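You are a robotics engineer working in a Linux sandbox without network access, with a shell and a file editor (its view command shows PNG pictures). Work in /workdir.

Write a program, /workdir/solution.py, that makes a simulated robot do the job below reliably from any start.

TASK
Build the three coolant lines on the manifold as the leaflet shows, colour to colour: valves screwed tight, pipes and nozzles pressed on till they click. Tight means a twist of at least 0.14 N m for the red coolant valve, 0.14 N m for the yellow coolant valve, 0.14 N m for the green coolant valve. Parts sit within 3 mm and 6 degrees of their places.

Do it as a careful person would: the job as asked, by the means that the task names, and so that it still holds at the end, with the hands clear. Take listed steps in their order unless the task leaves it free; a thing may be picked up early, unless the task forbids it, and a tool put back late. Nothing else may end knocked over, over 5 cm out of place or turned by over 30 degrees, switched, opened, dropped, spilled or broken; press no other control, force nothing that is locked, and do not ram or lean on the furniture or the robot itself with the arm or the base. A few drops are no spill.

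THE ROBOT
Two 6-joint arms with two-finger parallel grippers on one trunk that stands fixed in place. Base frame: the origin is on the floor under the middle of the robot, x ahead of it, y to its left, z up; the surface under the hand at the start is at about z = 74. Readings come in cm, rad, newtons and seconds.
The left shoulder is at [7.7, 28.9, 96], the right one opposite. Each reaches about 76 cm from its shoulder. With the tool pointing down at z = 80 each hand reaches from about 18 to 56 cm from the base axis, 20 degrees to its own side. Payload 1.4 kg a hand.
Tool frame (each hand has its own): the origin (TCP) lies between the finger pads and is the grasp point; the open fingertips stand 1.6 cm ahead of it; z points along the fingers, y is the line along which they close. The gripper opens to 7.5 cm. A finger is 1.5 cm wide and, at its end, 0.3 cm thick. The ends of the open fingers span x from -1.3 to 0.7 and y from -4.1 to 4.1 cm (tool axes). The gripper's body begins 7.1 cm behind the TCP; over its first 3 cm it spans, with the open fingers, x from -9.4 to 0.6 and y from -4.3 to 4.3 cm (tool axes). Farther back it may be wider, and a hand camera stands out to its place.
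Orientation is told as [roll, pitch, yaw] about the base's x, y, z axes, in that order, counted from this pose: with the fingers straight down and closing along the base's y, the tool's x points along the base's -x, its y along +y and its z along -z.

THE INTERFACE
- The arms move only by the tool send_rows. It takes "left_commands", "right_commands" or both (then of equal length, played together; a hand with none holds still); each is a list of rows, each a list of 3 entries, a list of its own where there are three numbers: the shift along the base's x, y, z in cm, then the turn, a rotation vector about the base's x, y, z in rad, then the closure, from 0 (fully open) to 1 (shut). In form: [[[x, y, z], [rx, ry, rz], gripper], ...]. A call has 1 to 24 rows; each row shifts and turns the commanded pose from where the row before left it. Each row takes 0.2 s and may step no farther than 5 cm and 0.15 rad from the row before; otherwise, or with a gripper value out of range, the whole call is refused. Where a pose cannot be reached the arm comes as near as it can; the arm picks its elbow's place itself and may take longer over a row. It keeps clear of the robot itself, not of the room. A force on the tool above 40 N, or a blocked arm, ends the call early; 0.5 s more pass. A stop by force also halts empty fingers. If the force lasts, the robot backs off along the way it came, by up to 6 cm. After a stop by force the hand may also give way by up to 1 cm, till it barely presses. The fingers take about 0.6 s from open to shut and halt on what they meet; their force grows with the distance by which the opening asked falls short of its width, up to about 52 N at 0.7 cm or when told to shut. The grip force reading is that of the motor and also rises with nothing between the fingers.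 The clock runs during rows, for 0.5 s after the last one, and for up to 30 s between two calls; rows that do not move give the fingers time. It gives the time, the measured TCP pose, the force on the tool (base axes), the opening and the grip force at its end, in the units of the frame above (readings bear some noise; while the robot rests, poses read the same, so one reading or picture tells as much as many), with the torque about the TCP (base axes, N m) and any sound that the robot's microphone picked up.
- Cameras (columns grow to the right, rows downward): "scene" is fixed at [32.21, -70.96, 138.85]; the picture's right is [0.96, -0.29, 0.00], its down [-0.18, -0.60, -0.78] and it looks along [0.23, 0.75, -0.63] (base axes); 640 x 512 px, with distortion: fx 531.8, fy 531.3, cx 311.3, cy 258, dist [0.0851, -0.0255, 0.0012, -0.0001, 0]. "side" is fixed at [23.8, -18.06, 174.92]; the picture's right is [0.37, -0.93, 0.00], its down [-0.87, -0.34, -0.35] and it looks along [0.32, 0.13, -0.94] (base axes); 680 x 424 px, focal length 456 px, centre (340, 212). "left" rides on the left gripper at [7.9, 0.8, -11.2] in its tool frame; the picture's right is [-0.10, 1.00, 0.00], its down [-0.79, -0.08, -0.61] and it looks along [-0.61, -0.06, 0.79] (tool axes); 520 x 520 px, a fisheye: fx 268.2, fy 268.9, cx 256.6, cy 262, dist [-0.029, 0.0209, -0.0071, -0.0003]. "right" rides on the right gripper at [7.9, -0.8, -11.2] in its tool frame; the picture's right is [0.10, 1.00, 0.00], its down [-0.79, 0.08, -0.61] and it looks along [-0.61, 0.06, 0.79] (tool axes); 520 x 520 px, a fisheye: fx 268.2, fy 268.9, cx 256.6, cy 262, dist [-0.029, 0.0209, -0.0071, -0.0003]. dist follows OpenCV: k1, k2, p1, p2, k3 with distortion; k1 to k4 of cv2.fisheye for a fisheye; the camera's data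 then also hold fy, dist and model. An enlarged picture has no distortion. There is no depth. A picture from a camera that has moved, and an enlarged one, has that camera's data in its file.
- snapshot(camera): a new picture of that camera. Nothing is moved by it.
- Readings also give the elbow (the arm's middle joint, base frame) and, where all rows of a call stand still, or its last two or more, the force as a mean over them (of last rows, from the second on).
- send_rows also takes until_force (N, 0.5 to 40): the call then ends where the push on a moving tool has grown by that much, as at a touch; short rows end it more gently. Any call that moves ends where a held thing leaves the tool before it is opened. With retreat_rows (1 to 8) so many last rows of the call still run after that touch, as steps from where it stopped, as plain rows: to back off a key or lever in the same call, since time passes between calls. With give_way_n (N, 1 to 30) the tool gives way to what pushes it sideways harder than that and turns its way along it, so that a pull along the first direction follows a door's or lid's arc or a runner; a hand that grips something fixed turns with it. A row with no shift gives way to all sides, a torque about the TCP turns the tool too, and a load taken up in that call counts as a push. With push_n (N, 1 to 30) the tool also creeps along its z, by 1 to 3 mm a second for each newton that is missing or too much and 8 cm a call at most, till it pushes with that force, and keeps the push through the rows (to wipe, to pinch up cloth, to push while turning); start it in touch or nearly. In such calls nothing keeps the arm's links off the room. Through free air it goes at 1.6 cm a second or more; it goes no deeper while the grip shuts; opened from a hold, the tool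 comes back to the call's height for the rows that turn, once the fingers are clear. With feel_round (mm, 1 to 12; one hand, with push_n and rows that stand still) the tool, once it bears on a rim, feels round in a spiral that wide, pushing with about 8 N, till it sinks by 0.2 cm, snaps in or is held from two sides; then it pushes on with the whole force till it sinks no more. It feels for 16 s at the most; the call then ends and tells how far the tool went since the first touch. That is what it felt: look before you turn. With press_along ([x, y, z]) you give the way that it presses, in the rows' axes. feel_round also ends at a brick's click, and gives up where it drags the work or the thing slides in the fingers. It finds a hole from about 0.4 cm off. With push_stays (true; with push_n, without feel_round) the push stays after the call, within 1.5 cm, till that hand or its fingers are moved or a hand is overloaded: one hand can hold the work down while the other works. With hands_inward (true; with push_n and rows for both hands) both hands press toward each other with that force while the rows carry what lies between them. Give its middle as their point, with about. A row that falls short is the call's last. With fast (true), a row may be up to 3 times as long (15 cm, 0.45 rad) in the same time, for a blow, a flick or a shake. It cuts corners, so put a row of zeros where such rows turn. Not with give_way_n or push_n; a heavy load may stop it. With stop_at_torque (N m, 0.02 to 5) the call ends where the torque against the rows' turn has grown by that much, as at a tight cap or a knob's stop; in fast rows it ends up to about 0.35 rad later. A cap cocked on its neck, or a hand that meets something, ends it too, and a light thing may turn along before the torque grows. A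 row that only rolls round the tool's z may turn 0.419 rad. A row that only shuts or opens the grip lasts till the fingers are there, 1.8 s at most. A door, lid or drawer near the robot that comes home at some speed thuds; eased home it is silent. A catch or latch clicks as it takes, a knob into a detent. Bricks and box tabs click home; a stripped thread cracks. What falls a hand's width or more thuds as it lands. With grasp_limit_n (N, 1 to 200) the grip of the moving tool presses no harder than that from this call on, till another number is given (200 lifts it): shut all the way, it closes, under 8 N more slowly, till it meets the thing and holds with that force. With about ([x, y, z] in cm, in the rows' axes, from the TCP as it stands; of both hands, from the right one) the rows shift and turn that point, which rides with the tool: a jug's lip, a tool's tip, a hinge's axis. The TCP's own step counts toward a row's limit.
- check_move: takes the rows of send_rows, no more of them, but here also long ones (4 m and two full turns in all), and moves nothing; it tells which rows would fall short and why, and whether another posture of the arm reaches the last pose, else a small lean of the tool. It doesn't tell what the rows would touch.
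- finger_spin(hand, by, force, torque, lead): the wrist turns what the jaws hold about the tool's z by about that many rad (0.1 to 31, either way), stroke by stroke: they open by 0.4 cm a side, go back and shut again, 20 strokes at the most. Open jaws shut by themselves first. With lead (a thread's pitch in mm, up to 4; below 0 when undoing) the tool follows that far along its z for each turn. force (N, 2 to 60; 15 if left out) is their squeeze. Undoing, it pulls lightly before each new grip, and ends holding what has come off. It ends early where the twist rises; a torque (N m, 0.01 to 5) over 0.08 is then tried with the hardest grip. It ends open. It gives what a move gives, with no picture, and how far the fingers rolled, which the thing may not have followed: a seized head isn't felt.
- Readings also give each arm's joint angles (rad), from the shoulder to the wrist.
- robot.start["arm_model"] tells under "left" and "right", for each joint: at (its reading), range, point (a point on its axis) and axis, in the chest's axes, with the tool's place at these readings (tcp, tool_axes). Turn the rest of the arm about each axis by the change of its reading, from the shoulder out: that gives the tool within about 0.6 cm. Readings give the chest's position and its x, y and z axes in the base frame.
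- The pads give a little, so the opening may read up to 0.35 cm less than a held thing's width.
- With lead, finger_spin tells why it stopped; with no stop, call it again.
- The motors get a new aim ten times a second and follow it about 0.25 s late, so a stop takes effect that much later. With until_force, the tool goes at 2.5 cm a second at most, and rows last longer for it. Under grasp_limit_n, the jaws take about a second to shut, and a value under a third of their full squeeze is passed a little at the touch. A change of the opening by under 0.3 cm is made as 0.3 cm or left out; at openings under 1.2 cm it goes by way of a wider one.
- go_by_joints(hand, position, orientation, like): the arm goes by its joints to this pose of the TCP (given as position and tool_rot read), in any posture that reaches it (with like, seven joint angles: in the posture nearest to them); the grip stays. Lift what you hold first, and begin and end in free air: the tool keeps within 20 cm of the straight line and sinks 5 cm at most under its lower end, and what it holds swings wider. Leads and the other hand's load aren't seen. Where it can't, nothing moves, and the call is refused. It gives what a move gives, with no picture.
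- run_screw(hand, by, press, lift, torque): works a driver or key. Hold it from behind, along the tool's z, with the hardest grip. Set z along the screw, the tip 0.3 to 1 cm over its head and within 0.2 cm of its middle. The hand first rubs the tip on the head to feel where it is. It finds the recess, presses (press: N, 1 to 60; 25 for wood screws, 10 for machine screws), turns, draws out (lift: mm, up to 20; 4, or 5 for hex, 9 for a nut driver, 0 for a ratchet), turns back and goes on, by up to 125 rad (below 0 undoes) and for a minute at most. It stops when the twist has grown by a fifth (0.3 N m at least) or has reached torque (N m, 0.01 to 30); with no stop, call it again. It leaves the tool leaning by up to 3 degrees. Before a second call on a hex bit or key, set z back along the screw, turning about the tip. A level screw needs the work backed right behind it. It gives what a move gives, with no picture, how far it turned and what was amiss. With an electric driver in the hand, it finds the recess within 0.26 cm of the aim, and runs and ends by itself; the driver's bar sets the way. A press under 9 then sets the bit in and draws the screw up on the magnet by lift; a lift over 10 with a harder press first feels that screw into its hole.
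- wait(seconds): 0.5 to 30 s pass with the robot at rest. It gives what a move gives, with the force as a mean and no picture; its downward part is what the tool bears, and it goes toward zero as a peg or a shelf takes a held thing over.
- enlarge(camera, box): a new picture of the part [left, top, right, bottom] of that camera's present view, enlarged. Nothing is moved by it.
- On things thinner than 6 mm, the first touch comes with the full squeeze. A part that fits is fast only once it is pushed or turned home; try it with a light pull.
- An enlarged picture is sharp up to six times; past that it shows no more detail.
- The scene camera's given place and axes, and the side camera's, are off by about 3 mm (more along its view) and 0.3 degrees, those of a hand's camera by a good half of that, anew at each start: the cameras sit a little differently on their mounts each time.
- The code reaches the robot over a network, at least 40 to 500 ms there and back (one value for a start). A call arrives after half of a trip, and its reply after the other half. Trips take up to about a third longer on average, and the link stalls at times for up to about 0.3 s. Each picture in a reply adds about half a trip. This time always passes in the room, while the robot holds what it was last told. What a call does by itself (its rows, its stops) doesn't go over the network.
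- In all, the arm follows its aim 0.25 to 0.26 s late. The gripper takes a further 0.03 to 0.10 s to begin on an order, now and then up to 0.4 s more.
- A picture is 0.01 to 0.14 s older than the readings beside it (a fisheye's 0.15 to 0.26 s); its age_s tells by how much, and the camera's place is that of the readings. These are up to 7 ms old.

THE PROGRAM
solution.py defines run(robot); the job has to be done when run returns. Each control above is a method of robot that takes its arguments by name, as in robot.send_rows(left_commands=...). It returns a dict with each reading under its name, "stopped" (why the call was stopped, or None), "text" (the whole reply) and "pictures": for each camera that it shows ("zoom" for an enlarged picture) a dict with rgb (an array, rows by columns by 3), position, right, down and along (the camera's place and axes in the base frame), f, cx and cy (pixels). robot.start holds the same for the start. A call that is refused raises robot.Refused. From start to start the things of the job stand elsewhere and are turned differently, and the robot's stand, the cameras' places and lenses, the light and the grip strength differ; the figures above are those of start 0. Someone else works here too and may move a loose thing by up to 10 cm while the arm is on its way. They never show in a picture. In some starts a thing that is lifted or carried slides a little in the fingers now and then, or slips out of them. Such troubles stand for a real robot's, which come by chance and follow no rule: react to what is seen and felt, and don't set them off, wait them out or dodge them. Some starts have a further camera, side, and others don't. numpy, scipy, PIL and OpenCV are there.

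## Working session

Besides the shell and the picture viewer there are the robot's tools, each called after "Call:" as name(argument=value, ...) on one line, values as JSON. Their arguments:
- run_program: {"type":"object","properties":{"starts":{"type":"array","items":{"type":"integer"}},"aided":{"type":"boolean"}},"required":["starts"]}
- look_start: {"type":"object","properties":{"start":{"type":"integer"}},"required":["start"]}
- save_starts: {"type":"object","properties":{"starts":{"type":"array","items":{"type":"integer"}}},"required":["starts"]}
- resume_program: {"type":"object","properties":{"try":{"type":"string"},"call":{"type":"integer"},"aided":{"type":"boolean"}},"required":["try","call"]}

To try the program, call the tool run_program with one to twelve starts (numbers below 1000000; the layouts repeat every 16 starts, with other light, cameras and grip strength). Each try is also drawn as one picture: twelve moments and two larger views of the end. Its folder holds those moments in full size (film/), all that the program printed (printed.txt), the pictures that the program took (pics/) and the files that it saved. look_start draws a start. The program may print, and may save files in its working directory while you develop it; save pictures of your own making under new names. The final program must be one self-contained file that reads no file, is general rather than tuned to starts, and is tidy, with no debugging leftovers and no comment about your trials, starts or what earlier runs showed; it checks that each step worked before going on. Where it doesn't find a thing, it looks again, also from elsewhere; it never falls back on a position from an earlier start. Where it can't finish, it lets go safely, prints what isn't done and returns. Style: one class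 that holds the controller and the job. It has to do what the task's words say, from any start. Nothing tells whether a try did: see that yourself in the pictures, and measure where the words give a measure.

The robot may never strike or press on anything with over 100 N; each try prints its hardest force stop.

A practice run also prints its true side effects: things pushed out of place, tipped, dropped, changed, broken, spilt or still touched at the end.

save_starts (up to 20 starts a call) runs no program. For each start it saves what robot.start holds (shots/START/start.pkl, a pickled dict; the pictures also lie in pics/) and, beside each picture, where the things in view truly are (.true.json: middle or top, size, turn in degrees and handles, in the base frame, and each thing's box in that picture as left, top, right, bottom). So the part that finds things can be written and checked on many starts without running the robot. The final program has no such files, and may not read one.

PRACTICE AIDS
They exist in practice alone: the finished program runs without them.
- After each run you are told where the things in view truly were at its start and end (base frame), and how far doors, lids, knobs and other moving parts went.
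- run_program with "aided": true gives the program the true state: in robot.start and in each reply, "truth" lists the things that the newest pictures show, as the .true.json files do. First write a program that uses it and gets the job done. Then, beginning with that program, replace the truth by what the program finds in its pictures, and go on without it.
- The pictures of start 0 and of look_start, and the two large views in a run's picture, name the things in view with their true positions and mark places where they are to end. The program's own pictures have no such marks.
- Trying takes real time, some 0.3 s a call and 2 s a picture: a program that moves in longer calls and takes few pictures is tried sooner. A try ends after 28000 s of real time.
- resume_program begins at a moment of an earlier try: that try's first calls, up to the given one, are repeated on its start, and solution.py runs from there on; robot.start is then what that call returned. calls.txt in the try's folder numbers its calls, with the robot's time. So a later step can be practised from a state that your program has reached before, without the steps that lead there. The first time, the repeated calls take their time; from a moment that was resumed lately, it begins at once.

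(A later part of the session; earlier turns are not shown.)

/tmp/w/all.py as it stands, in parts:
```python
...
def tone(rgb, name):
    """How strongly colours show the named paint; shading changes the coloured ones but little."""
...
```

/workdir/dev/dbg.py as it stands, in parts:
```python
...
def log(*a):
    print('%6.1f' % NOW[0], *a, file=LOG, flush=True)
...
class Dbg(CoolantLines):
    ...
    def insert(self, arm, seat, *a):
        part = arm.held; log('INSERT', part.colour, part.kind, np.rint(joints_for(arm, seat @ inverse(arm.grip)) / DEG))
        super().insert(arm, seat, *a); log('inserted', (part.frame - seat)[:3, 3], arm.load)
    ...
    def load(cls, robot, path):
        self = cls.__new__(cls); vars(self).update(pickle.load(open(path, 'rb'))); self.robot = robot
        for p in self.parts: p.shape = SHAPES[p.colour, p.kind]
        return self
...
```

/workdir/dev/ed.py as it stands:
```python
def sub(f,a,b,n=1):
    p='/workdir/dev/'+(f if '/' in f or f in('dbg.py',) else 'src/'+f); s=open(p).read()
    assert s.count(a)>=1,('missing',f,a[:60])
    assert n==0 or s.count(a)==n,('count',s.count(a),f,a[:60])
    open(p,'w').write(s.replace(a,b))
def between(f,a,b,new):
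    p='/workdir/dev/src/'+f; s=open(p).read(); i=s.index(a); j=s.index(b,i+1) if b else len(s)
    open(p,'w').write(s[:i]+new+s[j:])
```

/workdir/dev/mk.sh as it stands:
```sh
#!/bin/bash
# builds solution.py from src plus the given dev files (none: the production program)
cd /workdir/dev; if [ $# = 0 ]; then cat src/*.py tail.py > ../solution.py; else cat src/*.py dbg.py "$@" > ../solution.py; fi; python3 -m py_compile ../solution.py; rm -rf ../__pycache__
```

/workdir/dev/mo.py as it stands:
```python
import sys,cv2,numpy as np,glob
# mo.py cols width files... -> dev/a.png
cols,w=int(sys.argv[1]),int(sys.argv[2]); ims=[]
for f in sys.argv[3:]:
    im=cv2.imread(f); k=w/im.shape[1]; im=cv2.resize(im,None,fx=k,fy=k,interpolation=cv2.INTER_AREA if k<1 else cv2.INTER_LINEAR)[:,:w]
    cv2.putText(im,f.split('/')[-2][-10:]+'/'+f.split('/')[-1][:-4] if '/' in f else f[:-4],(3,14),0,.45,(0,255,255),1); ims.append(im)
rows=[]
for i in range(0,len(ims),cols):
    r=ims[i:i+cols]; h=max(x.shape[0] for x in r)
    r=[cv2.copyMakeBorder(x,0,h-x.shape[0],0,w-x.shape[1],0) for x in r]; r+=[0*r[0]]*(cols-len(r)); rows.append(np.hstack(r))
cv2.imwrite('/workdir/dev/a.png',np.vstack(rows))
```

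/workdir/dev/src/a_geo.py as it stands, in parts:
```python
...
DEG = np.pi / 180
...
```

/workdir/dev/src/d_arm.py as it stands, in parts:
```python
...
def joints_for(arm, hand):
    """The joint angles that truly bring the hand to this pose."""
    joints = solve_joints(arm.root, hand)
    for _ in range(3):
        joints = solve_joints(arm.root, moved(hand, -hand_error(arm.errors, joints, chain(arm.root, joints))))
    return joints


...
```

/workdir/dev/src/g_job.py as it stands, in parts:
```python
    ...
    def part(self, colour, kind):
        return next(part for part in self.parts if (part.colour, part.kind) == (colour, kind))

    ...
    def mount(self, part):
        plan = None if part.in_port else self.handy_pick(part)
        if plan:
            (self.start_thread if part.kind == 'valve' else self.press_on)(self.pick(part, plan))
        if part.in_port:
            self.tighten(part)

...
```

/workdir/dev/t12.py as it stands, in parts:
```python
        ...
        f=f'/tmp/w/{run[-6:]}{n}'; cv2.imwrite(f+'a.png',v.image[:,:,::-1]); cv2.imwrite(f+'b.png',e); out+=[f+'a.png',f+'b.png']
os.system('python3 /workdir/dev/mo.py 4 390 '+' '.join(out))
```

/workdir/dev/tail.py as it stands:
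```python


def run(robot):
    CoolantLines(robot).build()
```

Call:
run_program(starts=[2,7,1,14])

```text
start 2: the program ran to its end; ended at 834 s after 555 calls; force stops 0; side effects: none; picture: runs/025_start2/film.png
truly, at the start (base frame, cm): red coolant valve middle [46.0, 13.0, 75.2], turned 141.0 degrees; short jointed pipe middle [58.6, -22.0, 75.2], turned -162.0 degrees; red needle nozzle middle [57.5, -15.4, 74.9], turned -58.0 degrees; yellow coolant valve middle [52.7, 6.3, 75.6], turned 133.0 degrees; long jointed pipe middle [52.5, -27.4, 81.1], turned -90.0 degrees; yellow wide nozzle middle [39.7, 20.0, 75.1], turned -32.0 degrees; green coolant valve middle [40.3, -2.2, 75.2], turned 10.0 degrees; medium jointed pipe middle [52.5, -34.0, 80.1], turned -90.0 degrees; green shower nozzle middle [61.2, 22.4, 75.4], turned 179.0 degrees
truly, at the end (base frame, cm): red coolant valve middle [49.8, 0.3, 79.9], turned -153.0 degrees; short jointed pipe middle [28.9, 10.0, 75.2], turned -134.0 degrees; red needle nozzle middle [34.4, -31.0, 74.9], turned 125.0 degrees; yellow coolant valve middle [52.7, 6.3, 75.6], turned 133.0 degrees; long jointed pipe middle [52.5, -27.4, 81.1], turned -90.0 degrees; yellow wide nozzle middle [39.7, 20.0, 75.1], turned -32.0 degrees; green coolant valve middle [35.0, 34.8, 75.2], turned 149.0 degrees; medium jointed pipe middle [52.5, -34.0, 80.1], turned -90.0 degrees; green shower nozzle middle [41.1, 10.8, 75.4], turned 150.0 degrees
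The yellow valve: it is no longer where it was seen.
The yellow valve: it is no longer where it was seen.
The yellow valve: it is no longer where it was seen.
The green valve: it does not go into its place.
Stopped: too many troubles.
Not done: the green valve is not mounted.
Not done: the yellow valve is not mounted.
Not done: the red pipe is not mounted.
Not done: the green pipe is not mounted.
Not done: the yellow pipe is not mounted.
Not done: the red nozzle is not mounted.
Not done: the green nozzle is not mounted.
Not done: the yellow nozzle is not mounted.

start 7: the program ran to its end; ended at 301 s after 237 calls; force stops 0; side effects: none; picture: runs/025_start7/film.png
truly, at the start (base frame, cm): red coolant valve middle [55.0, 7.3, 75.5], turned 74.0 degrees; short jointed pipe middle [47.2, -31.1, 75.6], turned 106.0 degrees; red needle nozzle middle [34.9, 18.5, 74.9], turned -122.0 degrees; yellow coolant valve middle [79.3, 23.5, 75.2], turned -13.0 degrees; long jointed pipe middle [52.5, -27.4, 81.1], turned -90.0 degrees; yellow wide nozzle middle [68.0, 26.2, 75.1], turned -76.0 degrees; green coolant valve middle [68.6, 17.7, 75.2], turned -120.0 degrees; medium jointed pipe middle [52.5, -34.0, 80.1], turned -90.0 degrees; green shower nozzle middle [58.5, 24.9, 75.4], turned -128.0 degrees
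truly, at the end (base frame, cm): red coolant valve middle [54.5, 7.4, 75.5], turned 78.0 degrees; short jointed pipe middle [38.5, -11.7, 75.2], turned -31.0 degrees; red needle nozzle middle [34.9, 18.5, 74.9], turned -122.0 degrees; yellow coolant valve middle [79.3, 23.5, 75.2], turned -13.0 degrees; long jointed pipe middle [52.5, -27.4, 81.1], turned -90.0 degrees; yellow wide nozzle middle [34.9, 32.0, 75.1], turned 142.0 degrees; green coolant valve middle [25.9, -16.7, 75.2], turned 120.0 degrees; medium jointed pipe middle [52.5, -34.0, 80.1], turned -90.0 degrees; green shower nozzle middle [35.3, 1.1, 75.4], turned -58.0 degrees
The red valve: the fingers missed it.
The yellow valve: it is no longer where it was seen.
The red pipe: it slipped out of the fingers.
The red valve: it can not be gripped as it lies.
Stopped: too many troubles.
Not done: the red valve is not mounted.
Not done: the green valve is not mounted.
Not done: the yellow valve is not mounted.
Not done: the red pipe is not mounted.
Not done: the green pipe is not mounted.
Not done: the yellow pipe is not mounted.
Not done: the red nozzle is not mounted.
Not done: the green nozzle is not mounted.
Not done: the yellow nozzle is not mounted.

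start 1: the program ran to its end; ended at 692 s after 529 calls; force stops 0; side effects: none; picture: runs/025_start1/film.png
truly, at the start (base frame, cm): red coolant valve middle [68.0, 19.4, 75.2], turned -136.0 degrees; short jointed pipe middle [31.3, -21.7, 75.2], turned 72.0 degrees; red needle nozzle middle [48.1, 26.3, 74.9], turned 126.0 degrees; yellow coolant valve middle [60.4, -13.8, 75.2], turned 179.0 degrees; long jointed pipe middle [52.5, -27.4, 81.1], turned -90.0 degrees; yellow wide nozzle middle [55.9, 30.4, 75.1], turned 10.0 degrees; green coolant valve middle [36.7, 9.3, 75.2], turned -12.0 degrees; medium jointed pipe middle [52.5, -34.0, 80.1], turned -90.0 degrees; green shower nozzle middle [58.4, -0.1, 75.4], turned -80.0 degrees
truly, at the end (base frame, cm): red coolant valve middle [49.8, 0.3, 79.9], turned -139.0 degrees; short jointed pipe middle [31.3, -21.7, 75.2], turned 72.0 degrees; red needle nozzle middle [38.0, -37.5, 74.9], turned 31.0 degrees; yellow coolant valve middle [60.4, -13.8, 75.2], turned 179.0 degrees; long jointed pipe middle [52.5, -27.4, 81.1], turned -90.0 degrees; yellow wide nozzle middle [34.7, 37.4, 75.1], turned 69.0 degrees; green coolant valve middle [50.3, -14.8, 80.3], turned 121.0 degrees; medium jointed pipe middle [52.5, -34.0, 80.1], turned -90.0 degrees; green shower nozzle middle [25.4, 5.2, 75.4], turned -165.0 degrees
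The yellow valve: it is no longer where it was seen.
The yellow valve: it is no longer where it was seen.
The yellow valve: it is no longer where it was seen.
The green valve: no hand has room to turn it.
Stopped: too many troubles.
Not done: the green valve is not mounted.
Not done: the yellow valve is not mounted.
Not done: the red pipe is not mounted.
Not done: the green pipe is not mounted.
Not done: the yellow pipe is not mounted.
Not done: the red nozzle is not mounted.
Not done: the green nozzle is not mounted.
Not done: the yellow nozzle is not mounted.

start 14: the program ran to its end; ended at 463 s after 367 calls; force stops 1, the hardest at 40 N; side effects: coolant valve red is still touched; picture: runs/025_start14/film.png
truly, at the start (base frame, cm): red coolant valve middle [63.9, 44.7, 75.2], turned -128.0 degrees; short jointed pipe middle [32.6, -34.1, 75.2], turned 134.0 degrees; red needle nozzle middle [42.6, 23.5, 74.9], turned -122.0 degrees; yellow coolant valve middle [69.0, 32.5, 75.2], turned -21.0 degrees; long jointed pipe middle [52.5, -17.4, 81.1], turned -90.0 degrees; yellow wide nozzle middle [68.0, 24.9, 75.1], turned -38.0 degrees; green coolant valve middle [50.6, 40.5, 75.4], turned 90.0 degrees; medium jointed pipe middle [52.5, -24.0, 80.1], turned -90.0 degrees; green shower nozzle middle [57.4, 18.8, 75.4], turned -126.0 degrees
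truly, at the end (base frame, cm): red coolant valve middle [50.3, 9.8, 80.3], turned 54.0 degrees; short jointed pipe middle [32.6, -34.1, 75.2], turned 134.0 degrees; red needle nozzle middle [42.6, 23.5, 74.9], turned -122.0 degrees; yellow coolant valve middle [31.4, -12.2, 75.1], turned 177.0 degrees; long jointed pipe middle [52.5, -17.4, 81.1], turned -90.0 degrees; yellow wide nozzle middle [35.2, 41.3, 75.1], turned -23.0 degrees; green coolant valve middle [26.0, 9.1, 75.2], turned 91.0 degrees; medium jointed pipe middle [52.5, -24.0, 80.1], turned -90.0 degrees; green shower nozzle middle [38.0, 11.8, 75.4], turned -138.0 degrees; leaflet middle [79.7, -8.2, 87.3], turned -90.0 degrees
The yellow valve: it is no longer where it was seen.
The yellow valve: it is no longer where it was seen.
The yellow valve: it is no longer where it was seen.
The red valve: operands could not be broadcast together with shapes (0,) (0,6) .
Stopped: too many troubles.
Not done: the red valve is not mounted.
Not done: the green valve is not mounted.
Not done: the yellow valve is not mounted.
Not done: the red pipe is not mounted.
Not done: the green pipe is not mounted.
Not done: the yellow pipe is not mounted.
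Not done: the red nozzle is not mounted.
Not done: the green nozzle is not mounted.
Not done: the yellow nozzle is not mounted.
```

```bash
cd /workdir/runs; cat > /workdir/dev/lg.sh <<'E'
#!/bin/bash
# lg.sh run pattern before after : compact log view
f=/workdir/runs/$1/log.txt
sed -e "s/\['\(left\|right\|side\|scene\)'[^]]*\]//; s/  */ /g; s/\[ /[/g; s/np.float64//g" $f | if [ -n "$2" ]; then grep -m${5:-1} -B${3:-10} -A${4:-3} -- "$2"; else cat; fi | cut -c1-${W:-190}
E
chmod +x /workdir/dev/lg.sh; /workdir/dev/lg.sh 025_start1 TROUBLE 9 1; /workdir/dev/lg.sh 025_start14 TROUBLE 6 0;  /workdir/dev/lg.sh 025_start2 TROUBLE 6 0; /workdir/dev/lg.sh 025_start7 "TROUBLE yellow" 8 0; for s in 1 14 2 7; do ls 025_start$s/*yellow.jpg | xargs -n1 basename | tr '\n' ' '; echo; done
```

```text
 148.9 STEP 2 handy_pick green valve [-13.64 16.68 1.15] head -102 slope -0 sc 0.86 cpu 57
 148.9 STEP 3 handy_pick yellow valve [10.81 -6.18 1.21] head 90 slope 0 sc 0.73 cpu 59
 148.9 PICK yellow valve [10.81 -6.18 1.21] head 90 slope 0 sc 0.73 right cost 3.8 open 7.4 w 5.6 foot [-0. -2.8 1.05] slant 135 lean 30 q [18. 60. 67. 23. 7. 18.]
 165.2 measure right True fix 162.0 0.92 hand [-0.05 0.11 -0.39 0.49 -0.33 0.18] [('yellow', 'valve', (301.0), (0.78))]
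 165.2 recognise yellow ['valve'] [10.81 -6.18 1.21] ['yellow valve [10.68 -6.16 1.31] head 90 slope 0 sc 0.65'] 4.0s
 165.2 check_place [-0.13 0.02 0.1 ] yellow valve [10.68 -6.16 1.31] head 90 slope 0 sc 0.65
 165.2 replan right cost 3.8 open 7.4 w 5.6 foot [0. -2.8 1.05] slant 135 lean 30 q [17. 60. 66. 24. 7. 17.]
 172.4 measure right True fix 179.0 0.97 hand [0.02 -0.01 -0.07 0.08 0.09 0.08] [('yellow', 'valve', (249.0), (0.79))]
 172.4 recognise yellow ['valve'] [10.68 -6.16 1.31] [] 3.0s
 172.4 TROUBLE yellow valve RuntimeError('it is no longer where it was seen')
 182.0 SAVED 04 at call 132
 161.3 measure left True fix 29.0 1.0 hand [-0.07 -0.12 -0.07 -0.08 0.15 0.11] [('yellow', 'valve', (293.0), (0.94))]
 161.3 recognise yellow ['valve'] [18.7 30.14 1.33] ['yellow valve [18.69 30.22 1.33] head -111 slope 0 sc 0.60'] 4.3s
 161.3 check_place [-0.01 0.08 -0.01] yellow valve [18.69 30.22 1.33] head -111 slope 0 sc 0.60
 161.3 replan left cost 4.1 open 7.4 w 5.6 foot [0. 2.8 1.05] slant 137 lean 40 q [6. 76. 37. 32. 18. 18.]
 168.3 measure left True fix 27.0 1.0 hand [-0.01 -0.02 0.06 0.01 -0.04 0.1 ] [('yellow', 'valve', (190.0), (0.88))]
 168.3 recognise yellow ['valve'] [18.69 30.22 1.33] [] 2.9s
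 168.3 TROUBLE yellow valve RuntimeError('it is no longer where it was seen')
 126.5 SAVED 02 at call 77
 126.5 STEP 2 handy_pick green valve [-10.04 5.23 1.2 ] head -81 slope 0 sc 0.90 cpu 49
 126.5 STEP 3 handy_pick yellow valve [3.15 13.61 1.65] head 79 slope -15 sc 0.63 cpu 51
 126.5 PICK yellow valve [3.15 13.61 1.65] head 79 slope -15 sc 0.63 left cost 1.9 open 4.9 w 3.1 foot [2.95 -0.41 -0.22] slant 100 lean 5 q [-19. 72. 44. 66. 8. -96.]
 140.1 measure left True fix 252.0 0.92 hand [-0.15 0.14 -0.09 -0.08 0.09 0.29] [('yellow', 'valve', (171.0), (0.67))]
 140.1 recognise yellow ['valve'] [3.15 13.61 1.65] [] 2.6s
 140.1 TROUBLE yellow valve RuntimeError('it is no longer where it was seen')
 129.3 picked 3.19
 141.0 PUT green valve [-23.99 -9.21 1.57] head 30 slope -1 sc 0.72
 141.0 SAVED 03 at call 101
 141.0 STEP 3 handy_pick yellow valve [28.88 31.13 1.31] head -104 slope 1 sc 0.75 cpu 61
 141.0 RAKE yellow valve [28.88 31.13 1.31] head -104 slope 1 sc 0.75
 141.0 rake plan left cost -3.7 bite 0.59 way [-0.5 0.87] tip [0.71 -2.52 2.49] lean 71 [-1. 82. 51. -27. 14. -52.]
 156.2 measure left True fix 0.0 0.0 hand [-0.26 0.03 -0.15 -0.11 0.03 0.16] [('yellow', 'valve', (127.0), (0.68))]
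 156.2 recognise yellow ['valve'] [28.88 31.13 1.31] [] 2.3s
 156.2 TROUBLE yellow valve RuntimeError('it is no longer where it was seen')
v007_side_yellow.jpg v008_scene_yellow.jpg v009_side_yellow.jpg v010_scene_yellow.jpg v047_right_yellow.jpg v048_side_yellow.jpg v049_scene_yellow.jpg v053_right_yellow.jpg v054_side_yellow.jpg v055_scene_yellow.jpg v056_side_yellow.jpg v057_scene_yellow.jpg v096_left_yellow.jpg v097_side_yellow.jpg v098_scene_yellow.jpg v106_right_yellow.jpg v107_side_yellow.jpg v108_scene_yellow.jpg v112_right_yellow.jpg v113_side_yellow.jpg v114_scene_yellow.jpg v115_side_yellow.jpg v116_scene_yellow.jpg v120_right_yellow.jpg v121_side_yellow.jpg v122_scene_yellow.jpg v126_right_yellow.jpg v127_side_yellow.jpg v128_scene_yellow.jpg v129_side_yellow.jpg v130_scene_yellow.jpg 
v007_side_yellow.jpg v008_scene_yellow.jpg v009_side_yellow.jpg v010_scene_yellow.jpg v047_left_yellow.jpg v048_side_yellow.jpg v049_scene_yellow.jpg v053_left_yellow.jpg v054_side_yellow.jpg v055_scene_yellow.jpg v056_side_yellow.jpg v057_scene_yellow.jpg v074_left_yellow.jpg v075_side_yellow.jpg v076_scene_yellow.jpg v084_left_yellow.jpg v085_side_yellow.jpg v086_scene_yellow.jpg v090_left_yellow.jpg v091_side_yellow.jpg v092_scene_yellow.jpg v099_left_yellow.jpg v100_side_yellow.jpg v101_scene_yellow.jpg v102_side_yellow.jpg v103_scene_yellow.jpg v107_left_yellow.jpg v108_side_yellow.jpg v109_scene_yellow.jpg v113_left_yellow.jpg v114_side_yellow.jpg v115_scene_yellow.jpg v123_left_yellow.jpg v124_side_yellow.jpg v125_scene_yellow.jpg v129_left_yellow.jpg v130_side_yellow.jpg v131_scene_yellow.jpg v132_side_yellow.jpg v133_scene_yellow.jpg 
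v005_side_yellow.jpg v006_scene_yellow.jpg v007_side_yellow.jpg v008_scene_yellow.jpg v034_left_yellow.jpg v035_side_yellow.jpg v036_scene_yellow.jpg v037_side_yellow.jpg v038_scene_yellow.jpg v072_left_yellow.jpg v073_side_yellow.jpg v074_scene_yellow.jpg v075_side_yellow.jpg v076_scene_yellow.jpg v080_left_yellow.jpg v081_side_yellow.jpg v082_scene_yellow.jpg v083_side_yellow.jpg v084_scene_yellow.jpg 
v007_side_yellow.jpg v008_scene_yellow.jpg v009_side_yellow.jpg v010_scene_yellow.jpg v046_left_yellow.jpg v047_side_yellow.jpg v048_scene_yellow.jpg v049_side_yellow.jpg v050_scene_yellow.jpg v082_left_yellow.jpg v083_side_yellow.jpg v084_scene_yellow.jpg 
```

```bash
cd /workdir/runs; python3 - <<'E'
import sys; sys.path.insert(0,'/workdir/dev')
from lib import *
out=[]
for f in ['025_start1/v053_right_yellow','025_start14/v053_left_yellow','025_start2/v034_left_yellow','025_start7/v046_left_yellow']:
    im=np.float32(cv2.imread('/workdir/runs/'+f+'.jpg')[:,:,::-1])
    t=tone(im,'yellow'); g='/tmp/w/'+f.replace('/','_')+'.png'
    cv2.imwrite(g,cv2.applyColorMap(np.uint8(np.clip(t,0,1)*255),cv2.COLORMAP_JET)); out.append(g)
    print(np.percentile(t[t>0.33],[10,50,90]),np.median(t), np.median(im[t>0.4],0))
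os.system('python3 /workdir/dev/mo.py 4 390 '+' '.join('/workdir/runs/'+f+'.jpg' for f in ['025_start1/v053_right_yellow','025_start14/v053_left_yellow','025_start2/v034_left_yellow','025_start7/v046_left_yellow'])+' '+' '.join(out))
E
```

```text
[0.37 0.45 0.55] 0.07526882 [92. 75. 25.]
[0.4  0.48 0.56] 0.08053691 [121.  99.  34.]
[0.46 0.58 0.62] 0.11956522 [139. 113.  31.]
[0.43 0.52 0.58] 0.15068494 [155. 121.  32.]
```

View /workdir/dev/a.png

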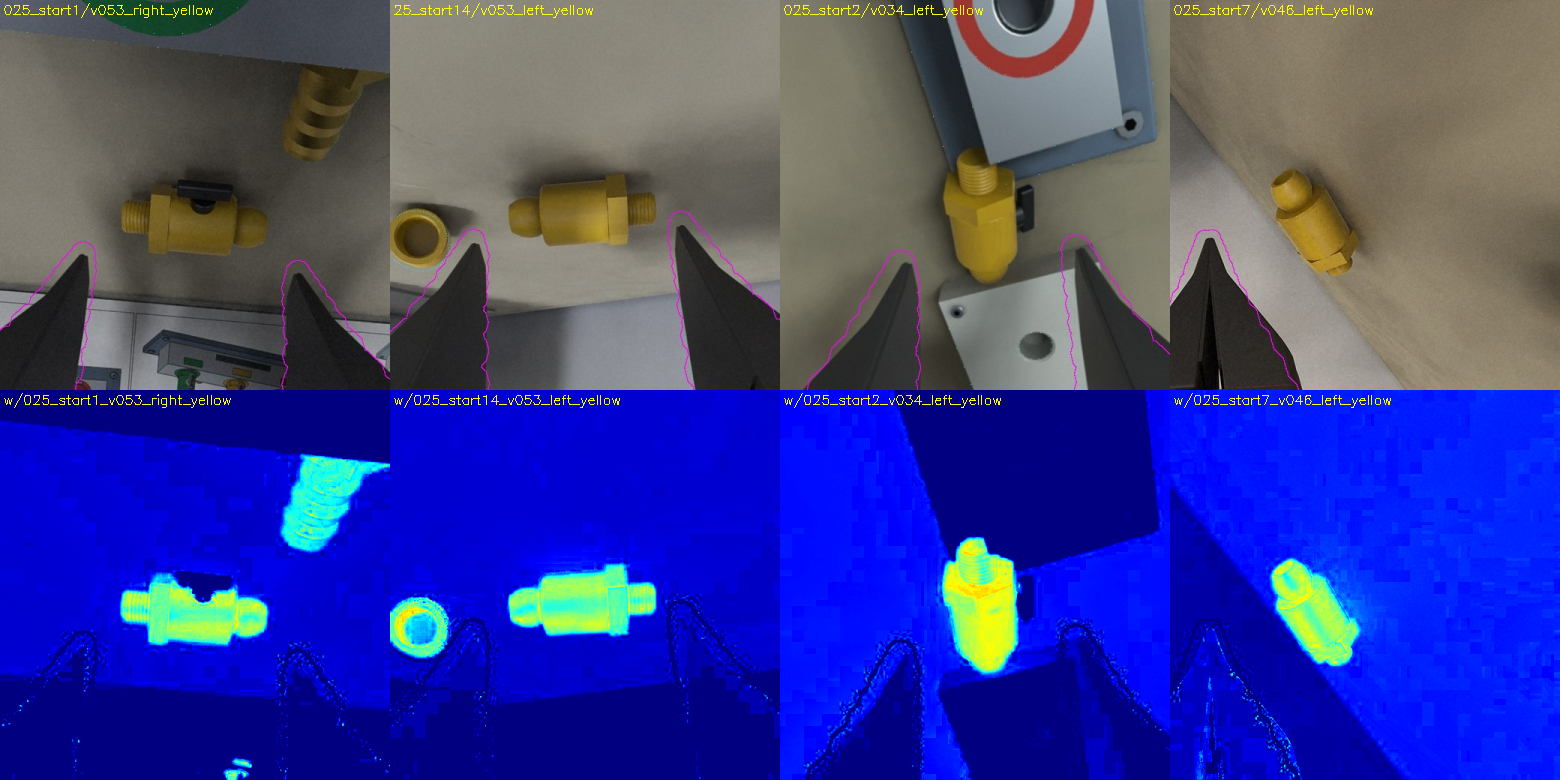

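```bash
cd /workdir/dev; python3 - <<'E'
from ed import *
between('c_vision.py',"    level = {'red'","def dark_map",'''    tones = tone(image, colour)
    table = np.clip(np.percentile(tones[::4, ::4], 80), 0.08, 0.3)
    level = {'red': 0.42, 'yellow': 0.25 + 0.75 * table, 'green': 0.27}[colour]
    return np.clip((tones - level) * 6 + 0.5, 0, 1)


''')
E
./lg.sh 025_start2 "TROUBLE green" 52 0 | grep -v "^.\{1,8\}measure" ; echo; ./lg.sh 025_start1 "TROUBLE green" 16 0 | grep -v "^.\{1,8\}measure"; echo;  ./lg.sh 025_start14 "TROUBLE red" 30 0 | grep -v "^.\{1,8\}measure"
```

```text
 629.5 valve red up 0.05 lever -134 off -0 share 0.72
 640.8 call 389 send_rows STOP stopped in row 23 (left hand): the torque grew by the amount asked; the commanded pose is now the measured one ['stopped in row 23 (left hand): the torque grew
 644.3 twist True 2.3
 647.2 valve red up 0.02 lever 116 off -2 share 0.82
 647.2 SAVED 13 at call 397
 647.2 STEP 13 mount green valve [-10.04 5.23 1.2 ] head -81 slope 0 sc 0.90 cpu 139
 647.2 PICK green valve [-10.04 5.23 1.2 ] head -81 slope 0 sc 0.90 left cost 1.2 open 5.0 w 3.2 foot [3. -0.44 0.7 ] slant 90 lean 0 q [-45. 71. 45. 67. 2. 38.]
 659.0 check_place [0.03 0.01 0.16] green valve [-10.01 5.24 1.37] head -81 slope 0 sc 0.91
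 659.0 replan left cost 1.2 open 5.0 w 3.2 foot [3. -0.44 0.7 ] slant 90 lean 0 q [-45. 71. 43. 68. 2. 38.]
 663.8 check_place [0.01 -0.03 -0.03] green valve [-9.99 5.2 1.34] head -81 slope -0 sc 0.90
 663.8 replan left cost 1.1 open 5.0 w 3.2 foot [3. -0.44 0.7 ] slant 90 lean 0 q [-45. 72. 42. 69. 2. 38.]
 673.2 settle True 5 [-0.02 0. -0.13 -0.03 -0.02 0.08]
 680.3 grip open 3.17 foot [3.15 -0.34 0.5 ] slant 90.6 skew 0.1 foot at [-10.5 7.84 4.98] tilt [9.72 -56.47]
 680.3 picked 3.17
 694.4 PUT green valve [-15.41 38.83 1.37] head 45 slope -1 sc 0.90
 694.4 PICK green valve [-15.41 38.83 1.37] head 45 slope -1 sc 0.90 left cost 0.9 open 5.0 w 3.2 foot [2.68 -0.44 2. ] slant 60 lean 31 q [17. 57. 88. 66. 17. -23.]
 701.5 check_place [-0.02 0.14 0.03] green valve [-15.43 38.97 1.4 ] head 45 slope 1 sc 0.79
 701.5 replan left cost 1.1 open 5.0 w 3.2 foot [2.68 -0.44 2. ] slant 60 lean 29 q [17. 55. 90. 63. 16. -24.]
 704.8 check_place [0.02 -0.03 0.04] green valve [-15.41 38.95 1.45] head 45 slope 1 sc 0.79
 704.8 replan left cost 1.1 open 5.0 w 3.2 foot [2.68 -0.44 2. ] slant 60 lean 29 q [17. 55. 90. 63. 16. -24.]
 711.2 settle True 3 [-0.05 -0.08 0.07 -0.34 0.46 0.19]
 718.4 grip open 3.17 foot [2.77 -0.34 2.31] slant 60.8 skew 0.4 foot at [-17.61 36.73 5.12] tilt [40.56 40.46]
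 718.4 picked 3.17
 718.4 INSERT green valve [-54. 71. 48. 23. -48. -39.]
 726.7 grip open 3.17 foot [2.75 -0.35 2.36] slant 61.8 skew 0.3 foot at [0.1 -7. 6.93] tilt [1.31 0.25]
 734.8 settle True 5 [-0.06 0.08 0.13 0.4 0.48 0.28]
 734.8 grip open 3.17 foot [2.73 -0.36 2.39] slant 61.5 skew 0.6 foot at [0.14 -7.63 5.1 ] tilt [-0.75 0.69]
 750.1 settle True 5 [0.29 -0.27 0.45 -1.2 -0.6 0.31]
 750.1 grip open 3.17 foot [2.73 -0.36 2.4 ] slant 61.3 skew 0.6 foot at [-0.32 -7.16 4.74] tilt [0.34 -1.19]
 764.9 settle True 5 [0.11 0. 0.13 -0.27 -0.17 -0.13]
 764.9 grip open 3.17 foot [2.73 -0.35 2.41] slant 61.3 skew 0.5 foot at [-0.11 -7.48 5.07] tilt [0.18 -0.37]
 776.8 settle False 5 [-0.31 0.59 -0.38 1.57 1.3 -0.15]
 776.8 grip open 3.17 foot [2.73 -0.35 2.4 ] slant 61.6 skew 0.3 foot at [0.38 -8.18 5.62] tilt [-0.94 1.49]
 792.1 settle False 5 [0.18 -0.21 0.75 -0.74 0.1 0.49]
 792.1 grip open 3.17 foot [2.75 -0.34 2.38] slant 61.3 skew 0.2 foot at [-0.2 -7.25 4.45] tilt [-0.41 -0.87]
 807.1 settle True 5 [0.03 0.11 -0.33 -0.18 0.08 0.29]
 807.1 grip open 3.17 foot [2.73 -0.34 2.4 ] slant 61.2 skew 0.3 foot at [0.01 -7.61 5.54] tilt [-0.14 -0.06]
 817.1 TROUBLE green valve RuntimeError('it does not go into its place')

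 647.4 check_place [0.01 0.11 0.08] green valve [-13.62 16.79 1.23] head -102 slope 1 sc 0.83
 647.4 replan left cost 1.2 open 5.0 w 3.2 foot [2.68 -0.44 2.25] slant 60 lean 29 q [-51. 57. 82. 56. -22. 49.]
 650.5 check_place [0.02 0.04 -0.03] green valve [-13.6 16.84 1.2 ] head -102 slope 1 sc 0.79
 650.5 replan left cost 1.2 open 5.0 w 3.2 foot [2.68 -0.44 2.25] slant 60 lean 29 q [-51. 57. 82. 56. -21. 49.]
 655.0 settle True 2 [0.01 0.08 0.09 0.04 0.25 -0.07]
 660.3 grip open 3.17 foot [2.61 -0.38 2.34] slant 61.2 skew 0.0 foot at [-13.04 19.61 4.53] tilt [-12.02 -56.02]
 660.3 picked 3.17
 660.3 INSERT green valve [-58. 69. 49. 22. -54. -48.]
 667.5 grip open 3.17 foot [2.59 -0.38 2.37] slant 61.1 skew 0.2 foot at [-0.49 -7.38 7. ] tilt [-0.09 -0.26]
 673.5 settle True 5 [-0.2 -0.03 -0.13 -0.01 0.37 -0.03]
 673.5 grip open 3.17 foot [2.59 -0.36 2.37] slant 61.0 skew -0.0 foot at [0.19 -7.49 5.37] tilt [-0.5 0.04]
 680.8 inserted [0.13 -0.09 0.48] [-0.6 0.9 2.8 -0.05 0.19 0.01]
 687.8 TROUBLE green valve RuntimeError('no hand has room to turn it')

 368.4 check_place [-0.05 0.15 -0.07] yellow valve [-18.16 -14.84 1.23] head 93 slope -4 sc 0.59
 368.4 replan left cost 2.7 open 4.8 w 3.0 foot [-3. 0.33 0.7 ] slant -90 lean 4 q [-59. 71. 41. 66. 3. 25.]
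 373.8 recognise yellow ['valve'] [-18.16 -14.84 1.23] [] 1.9s
 373.8 TROUBLE yellow valve RuntimeError('it is no longer where it was seen')
 382.8 SAVED 12 at call 297
 382.8 STEP 12 mount red valve [-27.18 -14.9 1.49] head 45 slope -0 sc 0.63 cpu 157
 382.8 recognise yellow ['valve'] [-18.26 -14.57 1.5 ] ['yellow valve [-18.23 -14.65 1.3 ] head 93 slope -2 sc 0.74'] 2.2s
 382.8 PICK red valve [-27.18 -14.9 1.49] head 45 slope -0 sc 0.63 right cost 1.0 open 5.0 w 3.2 foot [2.68 -0.44 2. ] slant 60 lean 30 q [46. 51. 98. 61. -3. 4.]
 393.9 check_place [-0.06 0.77 -0.05] red valve [-27.24 -14.14 1.44] head 43 slope 1 sc 0.79
 393.9 replan right cost 1.1 open 5.0 w 3.2 foot [2.68 -0.44 2. ] slant 60 lean 29 q [46. 51. 97. 61. -4. 6.]
 396.7 check_place [0.04 0.03 -0.04] red valve [-27.2 -14.1 1.41] head 44 slope 2 sc 0.72
 396.7 replan right cost 1.0 open 5.0 w 3.2 foot [2.68 -0.44 2. ] slant 60 lean 28 q [46. 50. 99. 59. -4. 6.]
 401.8 settle True 3 [0.01 0. -0.03 -0.13 0.06 -0.03]
 407.2 grip open 3.17 foot [2.5 -0.43 1.9 ] slant 60.4 skew -1.1 foot at [-29.05 -16.03 5.1 ] tilt [42.57 38.32]
 407.2 picked 3.17
 407.2 INSERT red valve [37. 48. 97. -25. -24. -11.]
 411.9 grip open 3.17 foot [2.51 -0.44 1.9 ] slant 60.7 skew -1.3 foot at [0.21 7.97 7.8 ] tilt [-0.32 0.7 ]
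 414.1 settle True 1 [0.09 0.06 0.22 0.09 -0.16 -0.26]
 414.1 grip open 3.17 foot [2.47 -0.44 1.96] slant 60.2 skew -1.2 foot at [-0.08 7.47 5. ] tilt [-0.13 -0.22]
 419.2 inserted [-0.03 0.06 0.45] [0.3 -0.5 1. 0.16 0.32 -0.03]
 432.8 valve red up 0.41 lever 70 off -0 share 0.87
 449.7 valve red up 0.35 lever -41 off -1 share 0.80
 459.2 TROUBLE red valve Traceback (most recent call last):
```

```bash
cd /workdir/dev; W=260 ./lg.sh 025_start14 "TROUBLE red" 6 22 | grep -v "^ *File\|\^\^" | head -30; W=250 ./lg.sh 025_start2 "STEP 12" 0 60 | grep "valve red\|call\|twist\|INSERT\|inserted"; ./lg.sh 025_start7 "TROUBLE" 12 0 4| grep -v "^.\{1,8\}measure" | head -48
```

```text
 414.1 grip open 3.17 foot [2.47 -0.44 1.96] slant 60.2 skew -1.2 foot at [-0.08 7.47 5. ] tilt [-0.13 -0.22]
 419.2 inserted [-0.03 0.06 0.45] [0.3 -0.5 1. 0.16 0.32 -0.03]
 432.8 measure right True fix 325.0 0.93 hand [-0.06 -0.09 -0.02 -0.35 -0.13 0.02] [('red', 'valve', (187.0), (0.87))]
 432.8 valve red up 0.41 lever 70 off -0 share 0.87
 449.7 measure right True fix 270.0 0.95 hand [-0.04 0.02 -0.03 -0.06 -0.05 -0.18] [('red', 'valve', (179.0), (0.8))]
 449.7 valve red up 0.35 lever -41 off -1 share 0.80
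 459.2 TROUBLE red valve Traceback (most recent call last):
 try: step(part)
 self.tighten(part)
 stopped = self.follow(arm, hands[first + 1:], stop_at_torque=TWIST)['stopped']
 return self.send(arm, self.rows_through(arm, aims + lead_for(links, force, links.tool[:, :3, 3])), **options)
 ~~~~~^~~~~~~~~~~~~~~~~~~~~~~~~~~~~~~~~~~~~~~~~~~~~~
ValueError: operands could not be broadcast together with shapes (0,) (0,6) 

 461.3 call 366 send_rows STOP stopped in row 7 (right hand): the force on the tool passed its limit at 40 N (the readings are from after the stop); the commanded pose is now the measured one ['stopped in row 7 (right hand): the force on the tool passed its li
 463.4 call 367 send_rows STOP stopped in row 7 (right hand): the arm was blocked; the commanded pose is now the measured one ['stopped in row 7 (right hand): the arm was blocked; the commanded pose is now the measured one']
 463.4 END cpu 171.005278725
 372.7 INSERT red valve [-46. 58. 71. 34. -56. -65.]
 389.4 inserted [0.02 0.02 0.38] [-0.11 1.9 0.3 0.03 0.14 -0.04]
 402.6 valve red up 0.42 lever 49 off -1 share 0.59
 425.2 valve red up 0.34 lever -101 off -0 share 0.70
 447.8 valve red up 0.33 lever -130 off 0 share 0.75
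 470.7 valve red up 0.26 lever 77 off -2 share 0.78
 493.1 valve red up 0.26 lever 49 off 2 share 0.82
 515.9 valve red up 0.20 lever -101 off -0 share 0.72
 538.3 valve red up 0.18 lever -130 off 0 share 0.77
 561.1 valve red up 0.13 lever 78 off -1 share 0.79
 584.0 valve red up 0.12 lever 51 off 2 share 0.79
 607.1 valve red up 0.06 lever -99 off 1 share 0.72
 629.5 valve red up 0.05 lever -134 off -0 share 0.72
 640.8 call 389 send_rows STOP stopped in row 23 (left hand): the torque grew by the amount asked; the commanded pose is now the measured one ['stopped in row 23 (left hand): the torque grew by the amount asked; the commanded pose is now the measured
 644.3 twist True 2.3
 647.2 valve red up 0.02 lever 116 off -2 share 0.82
 647.2 SAVED 13 at call 397
 74.2 SAVED 01 at call 45
 74.2 STEP 1 handy_pick red valve [5.06 14.98 1.19] head 164 slope 0 sc 0.66 cpu 39
 74.2 PICK red valve [5.06 14.98 1.19] head 164 slope 0 sc 0.66 left cost 2.3 open 4.1 w 2.3 foot [-0.52 0. 1.24] slant -70 lean 20 q [-26. 67. 49. 40. -3. -8.]
 84.5 recognise red ['valve'] [5.06 14.98 1.19] ['red valve [4.98 15.07 1.33] head 164 slope -0 sc 0.66'] 4.6s
 84.5 check_place [-0.08 0.09 0.14] red valve [4.98 15.07 1.33] head 164 slope -0 sc 0.66
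 84.5 replan left cost 2.0 open 4.1 w 2.3 foot [-0.52 0. 0.89] slant -70 lean 20 q [-25. 67. 50. 39. -3. -8.]
 92.2 recognise red ['valve'] [4.98 15.07 1.33] ['red valve [4.89 15.08 1.29] head 164 slope -0 sc 0.60'] 3.8s
 92.2 check_place [-0.08 0. -0.03] red valve [4.89 15.08 1.29] head 164 slope -0 sc 0.60
 92.2 replan left cost 2.1 open 5.0 w 3.2 foot [-0.52 -0.44 0.89] slant -70 lean 20 q [-25. 67. 51. 39. -3. -7.]
 100.4 settle True 2 [0.01 0.02 -0.02 -0.17 0.26 0.23]
 106.8 TROUBLE red valve RuntimeError('the fingers missed it')
--
 120.9 replan left cost 1.9 open 5.0 w 3.2 foot [-2.3 0.44 2.63] slant -50 lean 39 q [-9. 69. 53. 17. 13. 18.]
 123.8 settle True 1 [-0.05 -0.06 0.07 0.02 -0.07 -0.01]
 129.3 grip open 3.19 foot [-2.3 0.55 2.41] slant -49.3 skew -0.4 foot at [20.89 24.42 4.36] tilt [-50.03 27.83]
 129.3 picked 3.19
 141.0 PUT green valve [-23.99 -9.21 1.57] head 30 slope -1 sc 0.72
 141.0 SAVED 03 at call 101
 141.0 STEP 3 handy_pick yellow valve [28.88 31.13 1.31] head -104 slope 1 sc 0.75 cpu 61
 141.0 RAKE yellow valve [28.88 31.13 1.31] head -104 slope 1 sc 0.75
 141.0 rake plan left cost -3.7 bite 0.59 way [-0.5 0.87] tip [0.71 -2.52 2.49] lean 71 [-1. 82. 51. -27. 14. -52.]
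 156.2 recognise yellow ['valve'] [28.88 31.13 1.31] [] 2.3s
 156.2 TROUBLE yellow valve RuntimeError('it is no longer where it was seen')
--
 175.5 check_place [-0.01 0.05 -0.05] red pipe [-2.75 -23.55 1.59] head -165 slope -10 sc 0.72
 175.5 replan right cost 1.8 open 4.1 w 2.3 foot [-3.72 0. 3.82] slant -50 lean 50 q [-7. 31. 142. -42. -18. -15.]
 178.3 recognise red ['pipe'] [-2.75 -23.55 1.59] ['red pipe [-2.65 -23.58 1.63] head -165 slope -10 sc 0.64'] 1.6s
 178.3 check_place [0.1 -0.03 0.04] red pipe [-2.65 -23.58 1.63] head -165 slope -10 sc 0.64
 178.3 replan right cost 1.6 open 4.1 w 2.3 foot [-3.72 0. 3.42] slant -50 lean 50 q [-7. 31. 140. -41. -17. -15.]
 184.1 settle True 2 [0.06 -0.03 0.08 -0.08 -0.33 -0.26]
 189.2 grip open 2.2 foot [-3.34 0.05 3.27] slant -48.5 skew -0.2 foot at [1.43 -22.43 6.34] tilt [-54.7 -14.79]
 189.2 picked 2.2
 194.1 call 143 send_rows STOP stopped in row 9 (right hand): the held thing left the tool; the commanded pose is now the measured one ['stopped in row 9 (right hand): the held thing left th
 194.1 TROUBLE red pipe RuntimeError('it slipped out of the fingers')
--
 261.9 settle True 5 [0.01 -0.02 0.09 -0.11 -0.24 -0.02]
 266.9 grip open 2.23 foot [-0.65 0.03 1.54] slant -104.6 skew 0.6 foot at [18.26 35.52 4.54] tilt [11.4 -55.62]
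 266.9 picked 2.23
 280.5 PUT yellow nozzle [-15.03 39.34 1.24] head 76 slope -12 sc 0.62
 280.5 SAVED 10 at call 227
 280.5 STEP 10 handy_pick red valve [4.89 15.08 1.29] head 164 slope -0 sc 0.60 cpu 112
 280.5 PICK red valve [4.89 15.08 1.29] head 164 slope -0 sc 0.60 left cost 2.0 open 5.0 w 3.2 foot [-0.52 -0.44 0.89] slant -70 lean 20 q [-25. 67. 51. 39. -3. -7.]
 291.3 recognise red ['valve'] [4.89 15.08 1.29] ['red valve [4.26 15.18 1.12] head 169 slope -0 sc 0.71'] 3.9s
 291.3 check_place [-0.64 0.11 -0.18] red valve [4.26 15.18 1.12] head 169 slope -0 sc 0.71
 291.3 replan None
 291.3 TROUBLE red valve RuntimeError('it can not be gripped as it lies')
```

```bash
cd /workdir/dev; cat > x21.py <<'E'
class V(Dbg):
    on = False
    def follow(self, arm, hands, *a, **k):
        goal = joints_for(arm, np.array(hands)[-1]); j0 = arm.joints; r = super().follow(arm, hands, *a, **k)
        if self.on: log('f', len(hands), 'want', (goal - j0) / DEG, 'miss', (arm.joints - goal) / DEG, 'lead', (arm.aim - arm.motors) / DEG, 'F', arm.load[:3])
        return r
    def insert(self, *a):
        self.on = True; super().insert(*a)
@guarded
def run(robot):
    job = V.load(robot, '/workdir/runs/025_start2/state_13.pkl'); job.mount(job.part('green', 'valve'))
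E
./mk.sh x21.py; sed -n 395,399p ../runs/025_start2/calls.txt; python3 mo.py 4 390 $(ls ../runs/025_start7/v*_left_red.jpg | head -2) $(ls ../runs/025_start7/v*_side_red.jpg | sed -n 4p) $(ls ../runs/025_start7/v*_left_red.jpg | tail -1)
```

```text
395 647.5 s enlarge
396 647.9 s enlarge
397 648.4 s enlarge
398 649.8 s snapshot
399 651.1 s snapshot
```

Call:
resume_program(try="025_start2", call=397)

```text
start 2: the program ran to its end; ended at 758 s after 90 calls; force stops 0; side effects: none; picture: runs/026_start2/film.png
truly, at the start (base frame, cm): red coolant valve middle [46.0, 13.0, 75.2], turned 141.0 degrees; short jointed pipe middle [58.6, -22.0, 75.2], turned -162.0 degrees; red needle nozzle middle [57.5, -15.4, 74.9], turned -58.0 degrees; yellow coolant valve middle [52.7, 6.3, 75.6], turned 133.0 degrees; long jointed pipe middle [52.5, -27.4, 81.1], turned -90.0 degrees; yellow wide nozzle middle [39.7, 20.0, 75.1], turned -32.0 degrees; green coolant valve middle [40.3, -2.2, 75.2], turned 10.0 degrees; medium jointed pipe middle [52.5, -34.0, 80.1], turned -90.0 degrees; green shower nozzle middle [61.2, 22.4, 75.4], turned 179.0 degrees
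truly, at the end (base frame, cm): red coolant valve middle [49.8, 0.3, 79.9], turned -153.0 degrees; short jointed pipe middle [28.9, 10.0, 75.2], turned -134.0 degrees; red needle nozzle middle [34.4, -31.0, 74.9], turned 125.0 degrees; yellow coolant valve middle [52.7, 6.3, 75.6], turned 133.0 degrees; long jointed pipe middle [52.5, -27.4, 81.1], turned -90.0 degrees; yellow wide nozzle middle [39.7, 20.0, 75.1], turned -32.0 degrees; green coolant valve middle [50.3, -14.9, 80.3], turned 110.0 degrees; medium jointed pipe middle [52.5, -34.0, 80.1], turned -90.0 degrees; green shower nozzle middle [41.1, 10.8, 75.4], turned 150.0 degrees; leaflet middle [76.6, 0.9, 87.3], turned -87.0 degrees
^^^^^^^^^^^^^^^^^^^^^^^^^^^^^^^^^
  File "solution.py", line 117, in ensure
    raise RuntimeError(trouble)
RuntimeError: no hand has room to turn it
```

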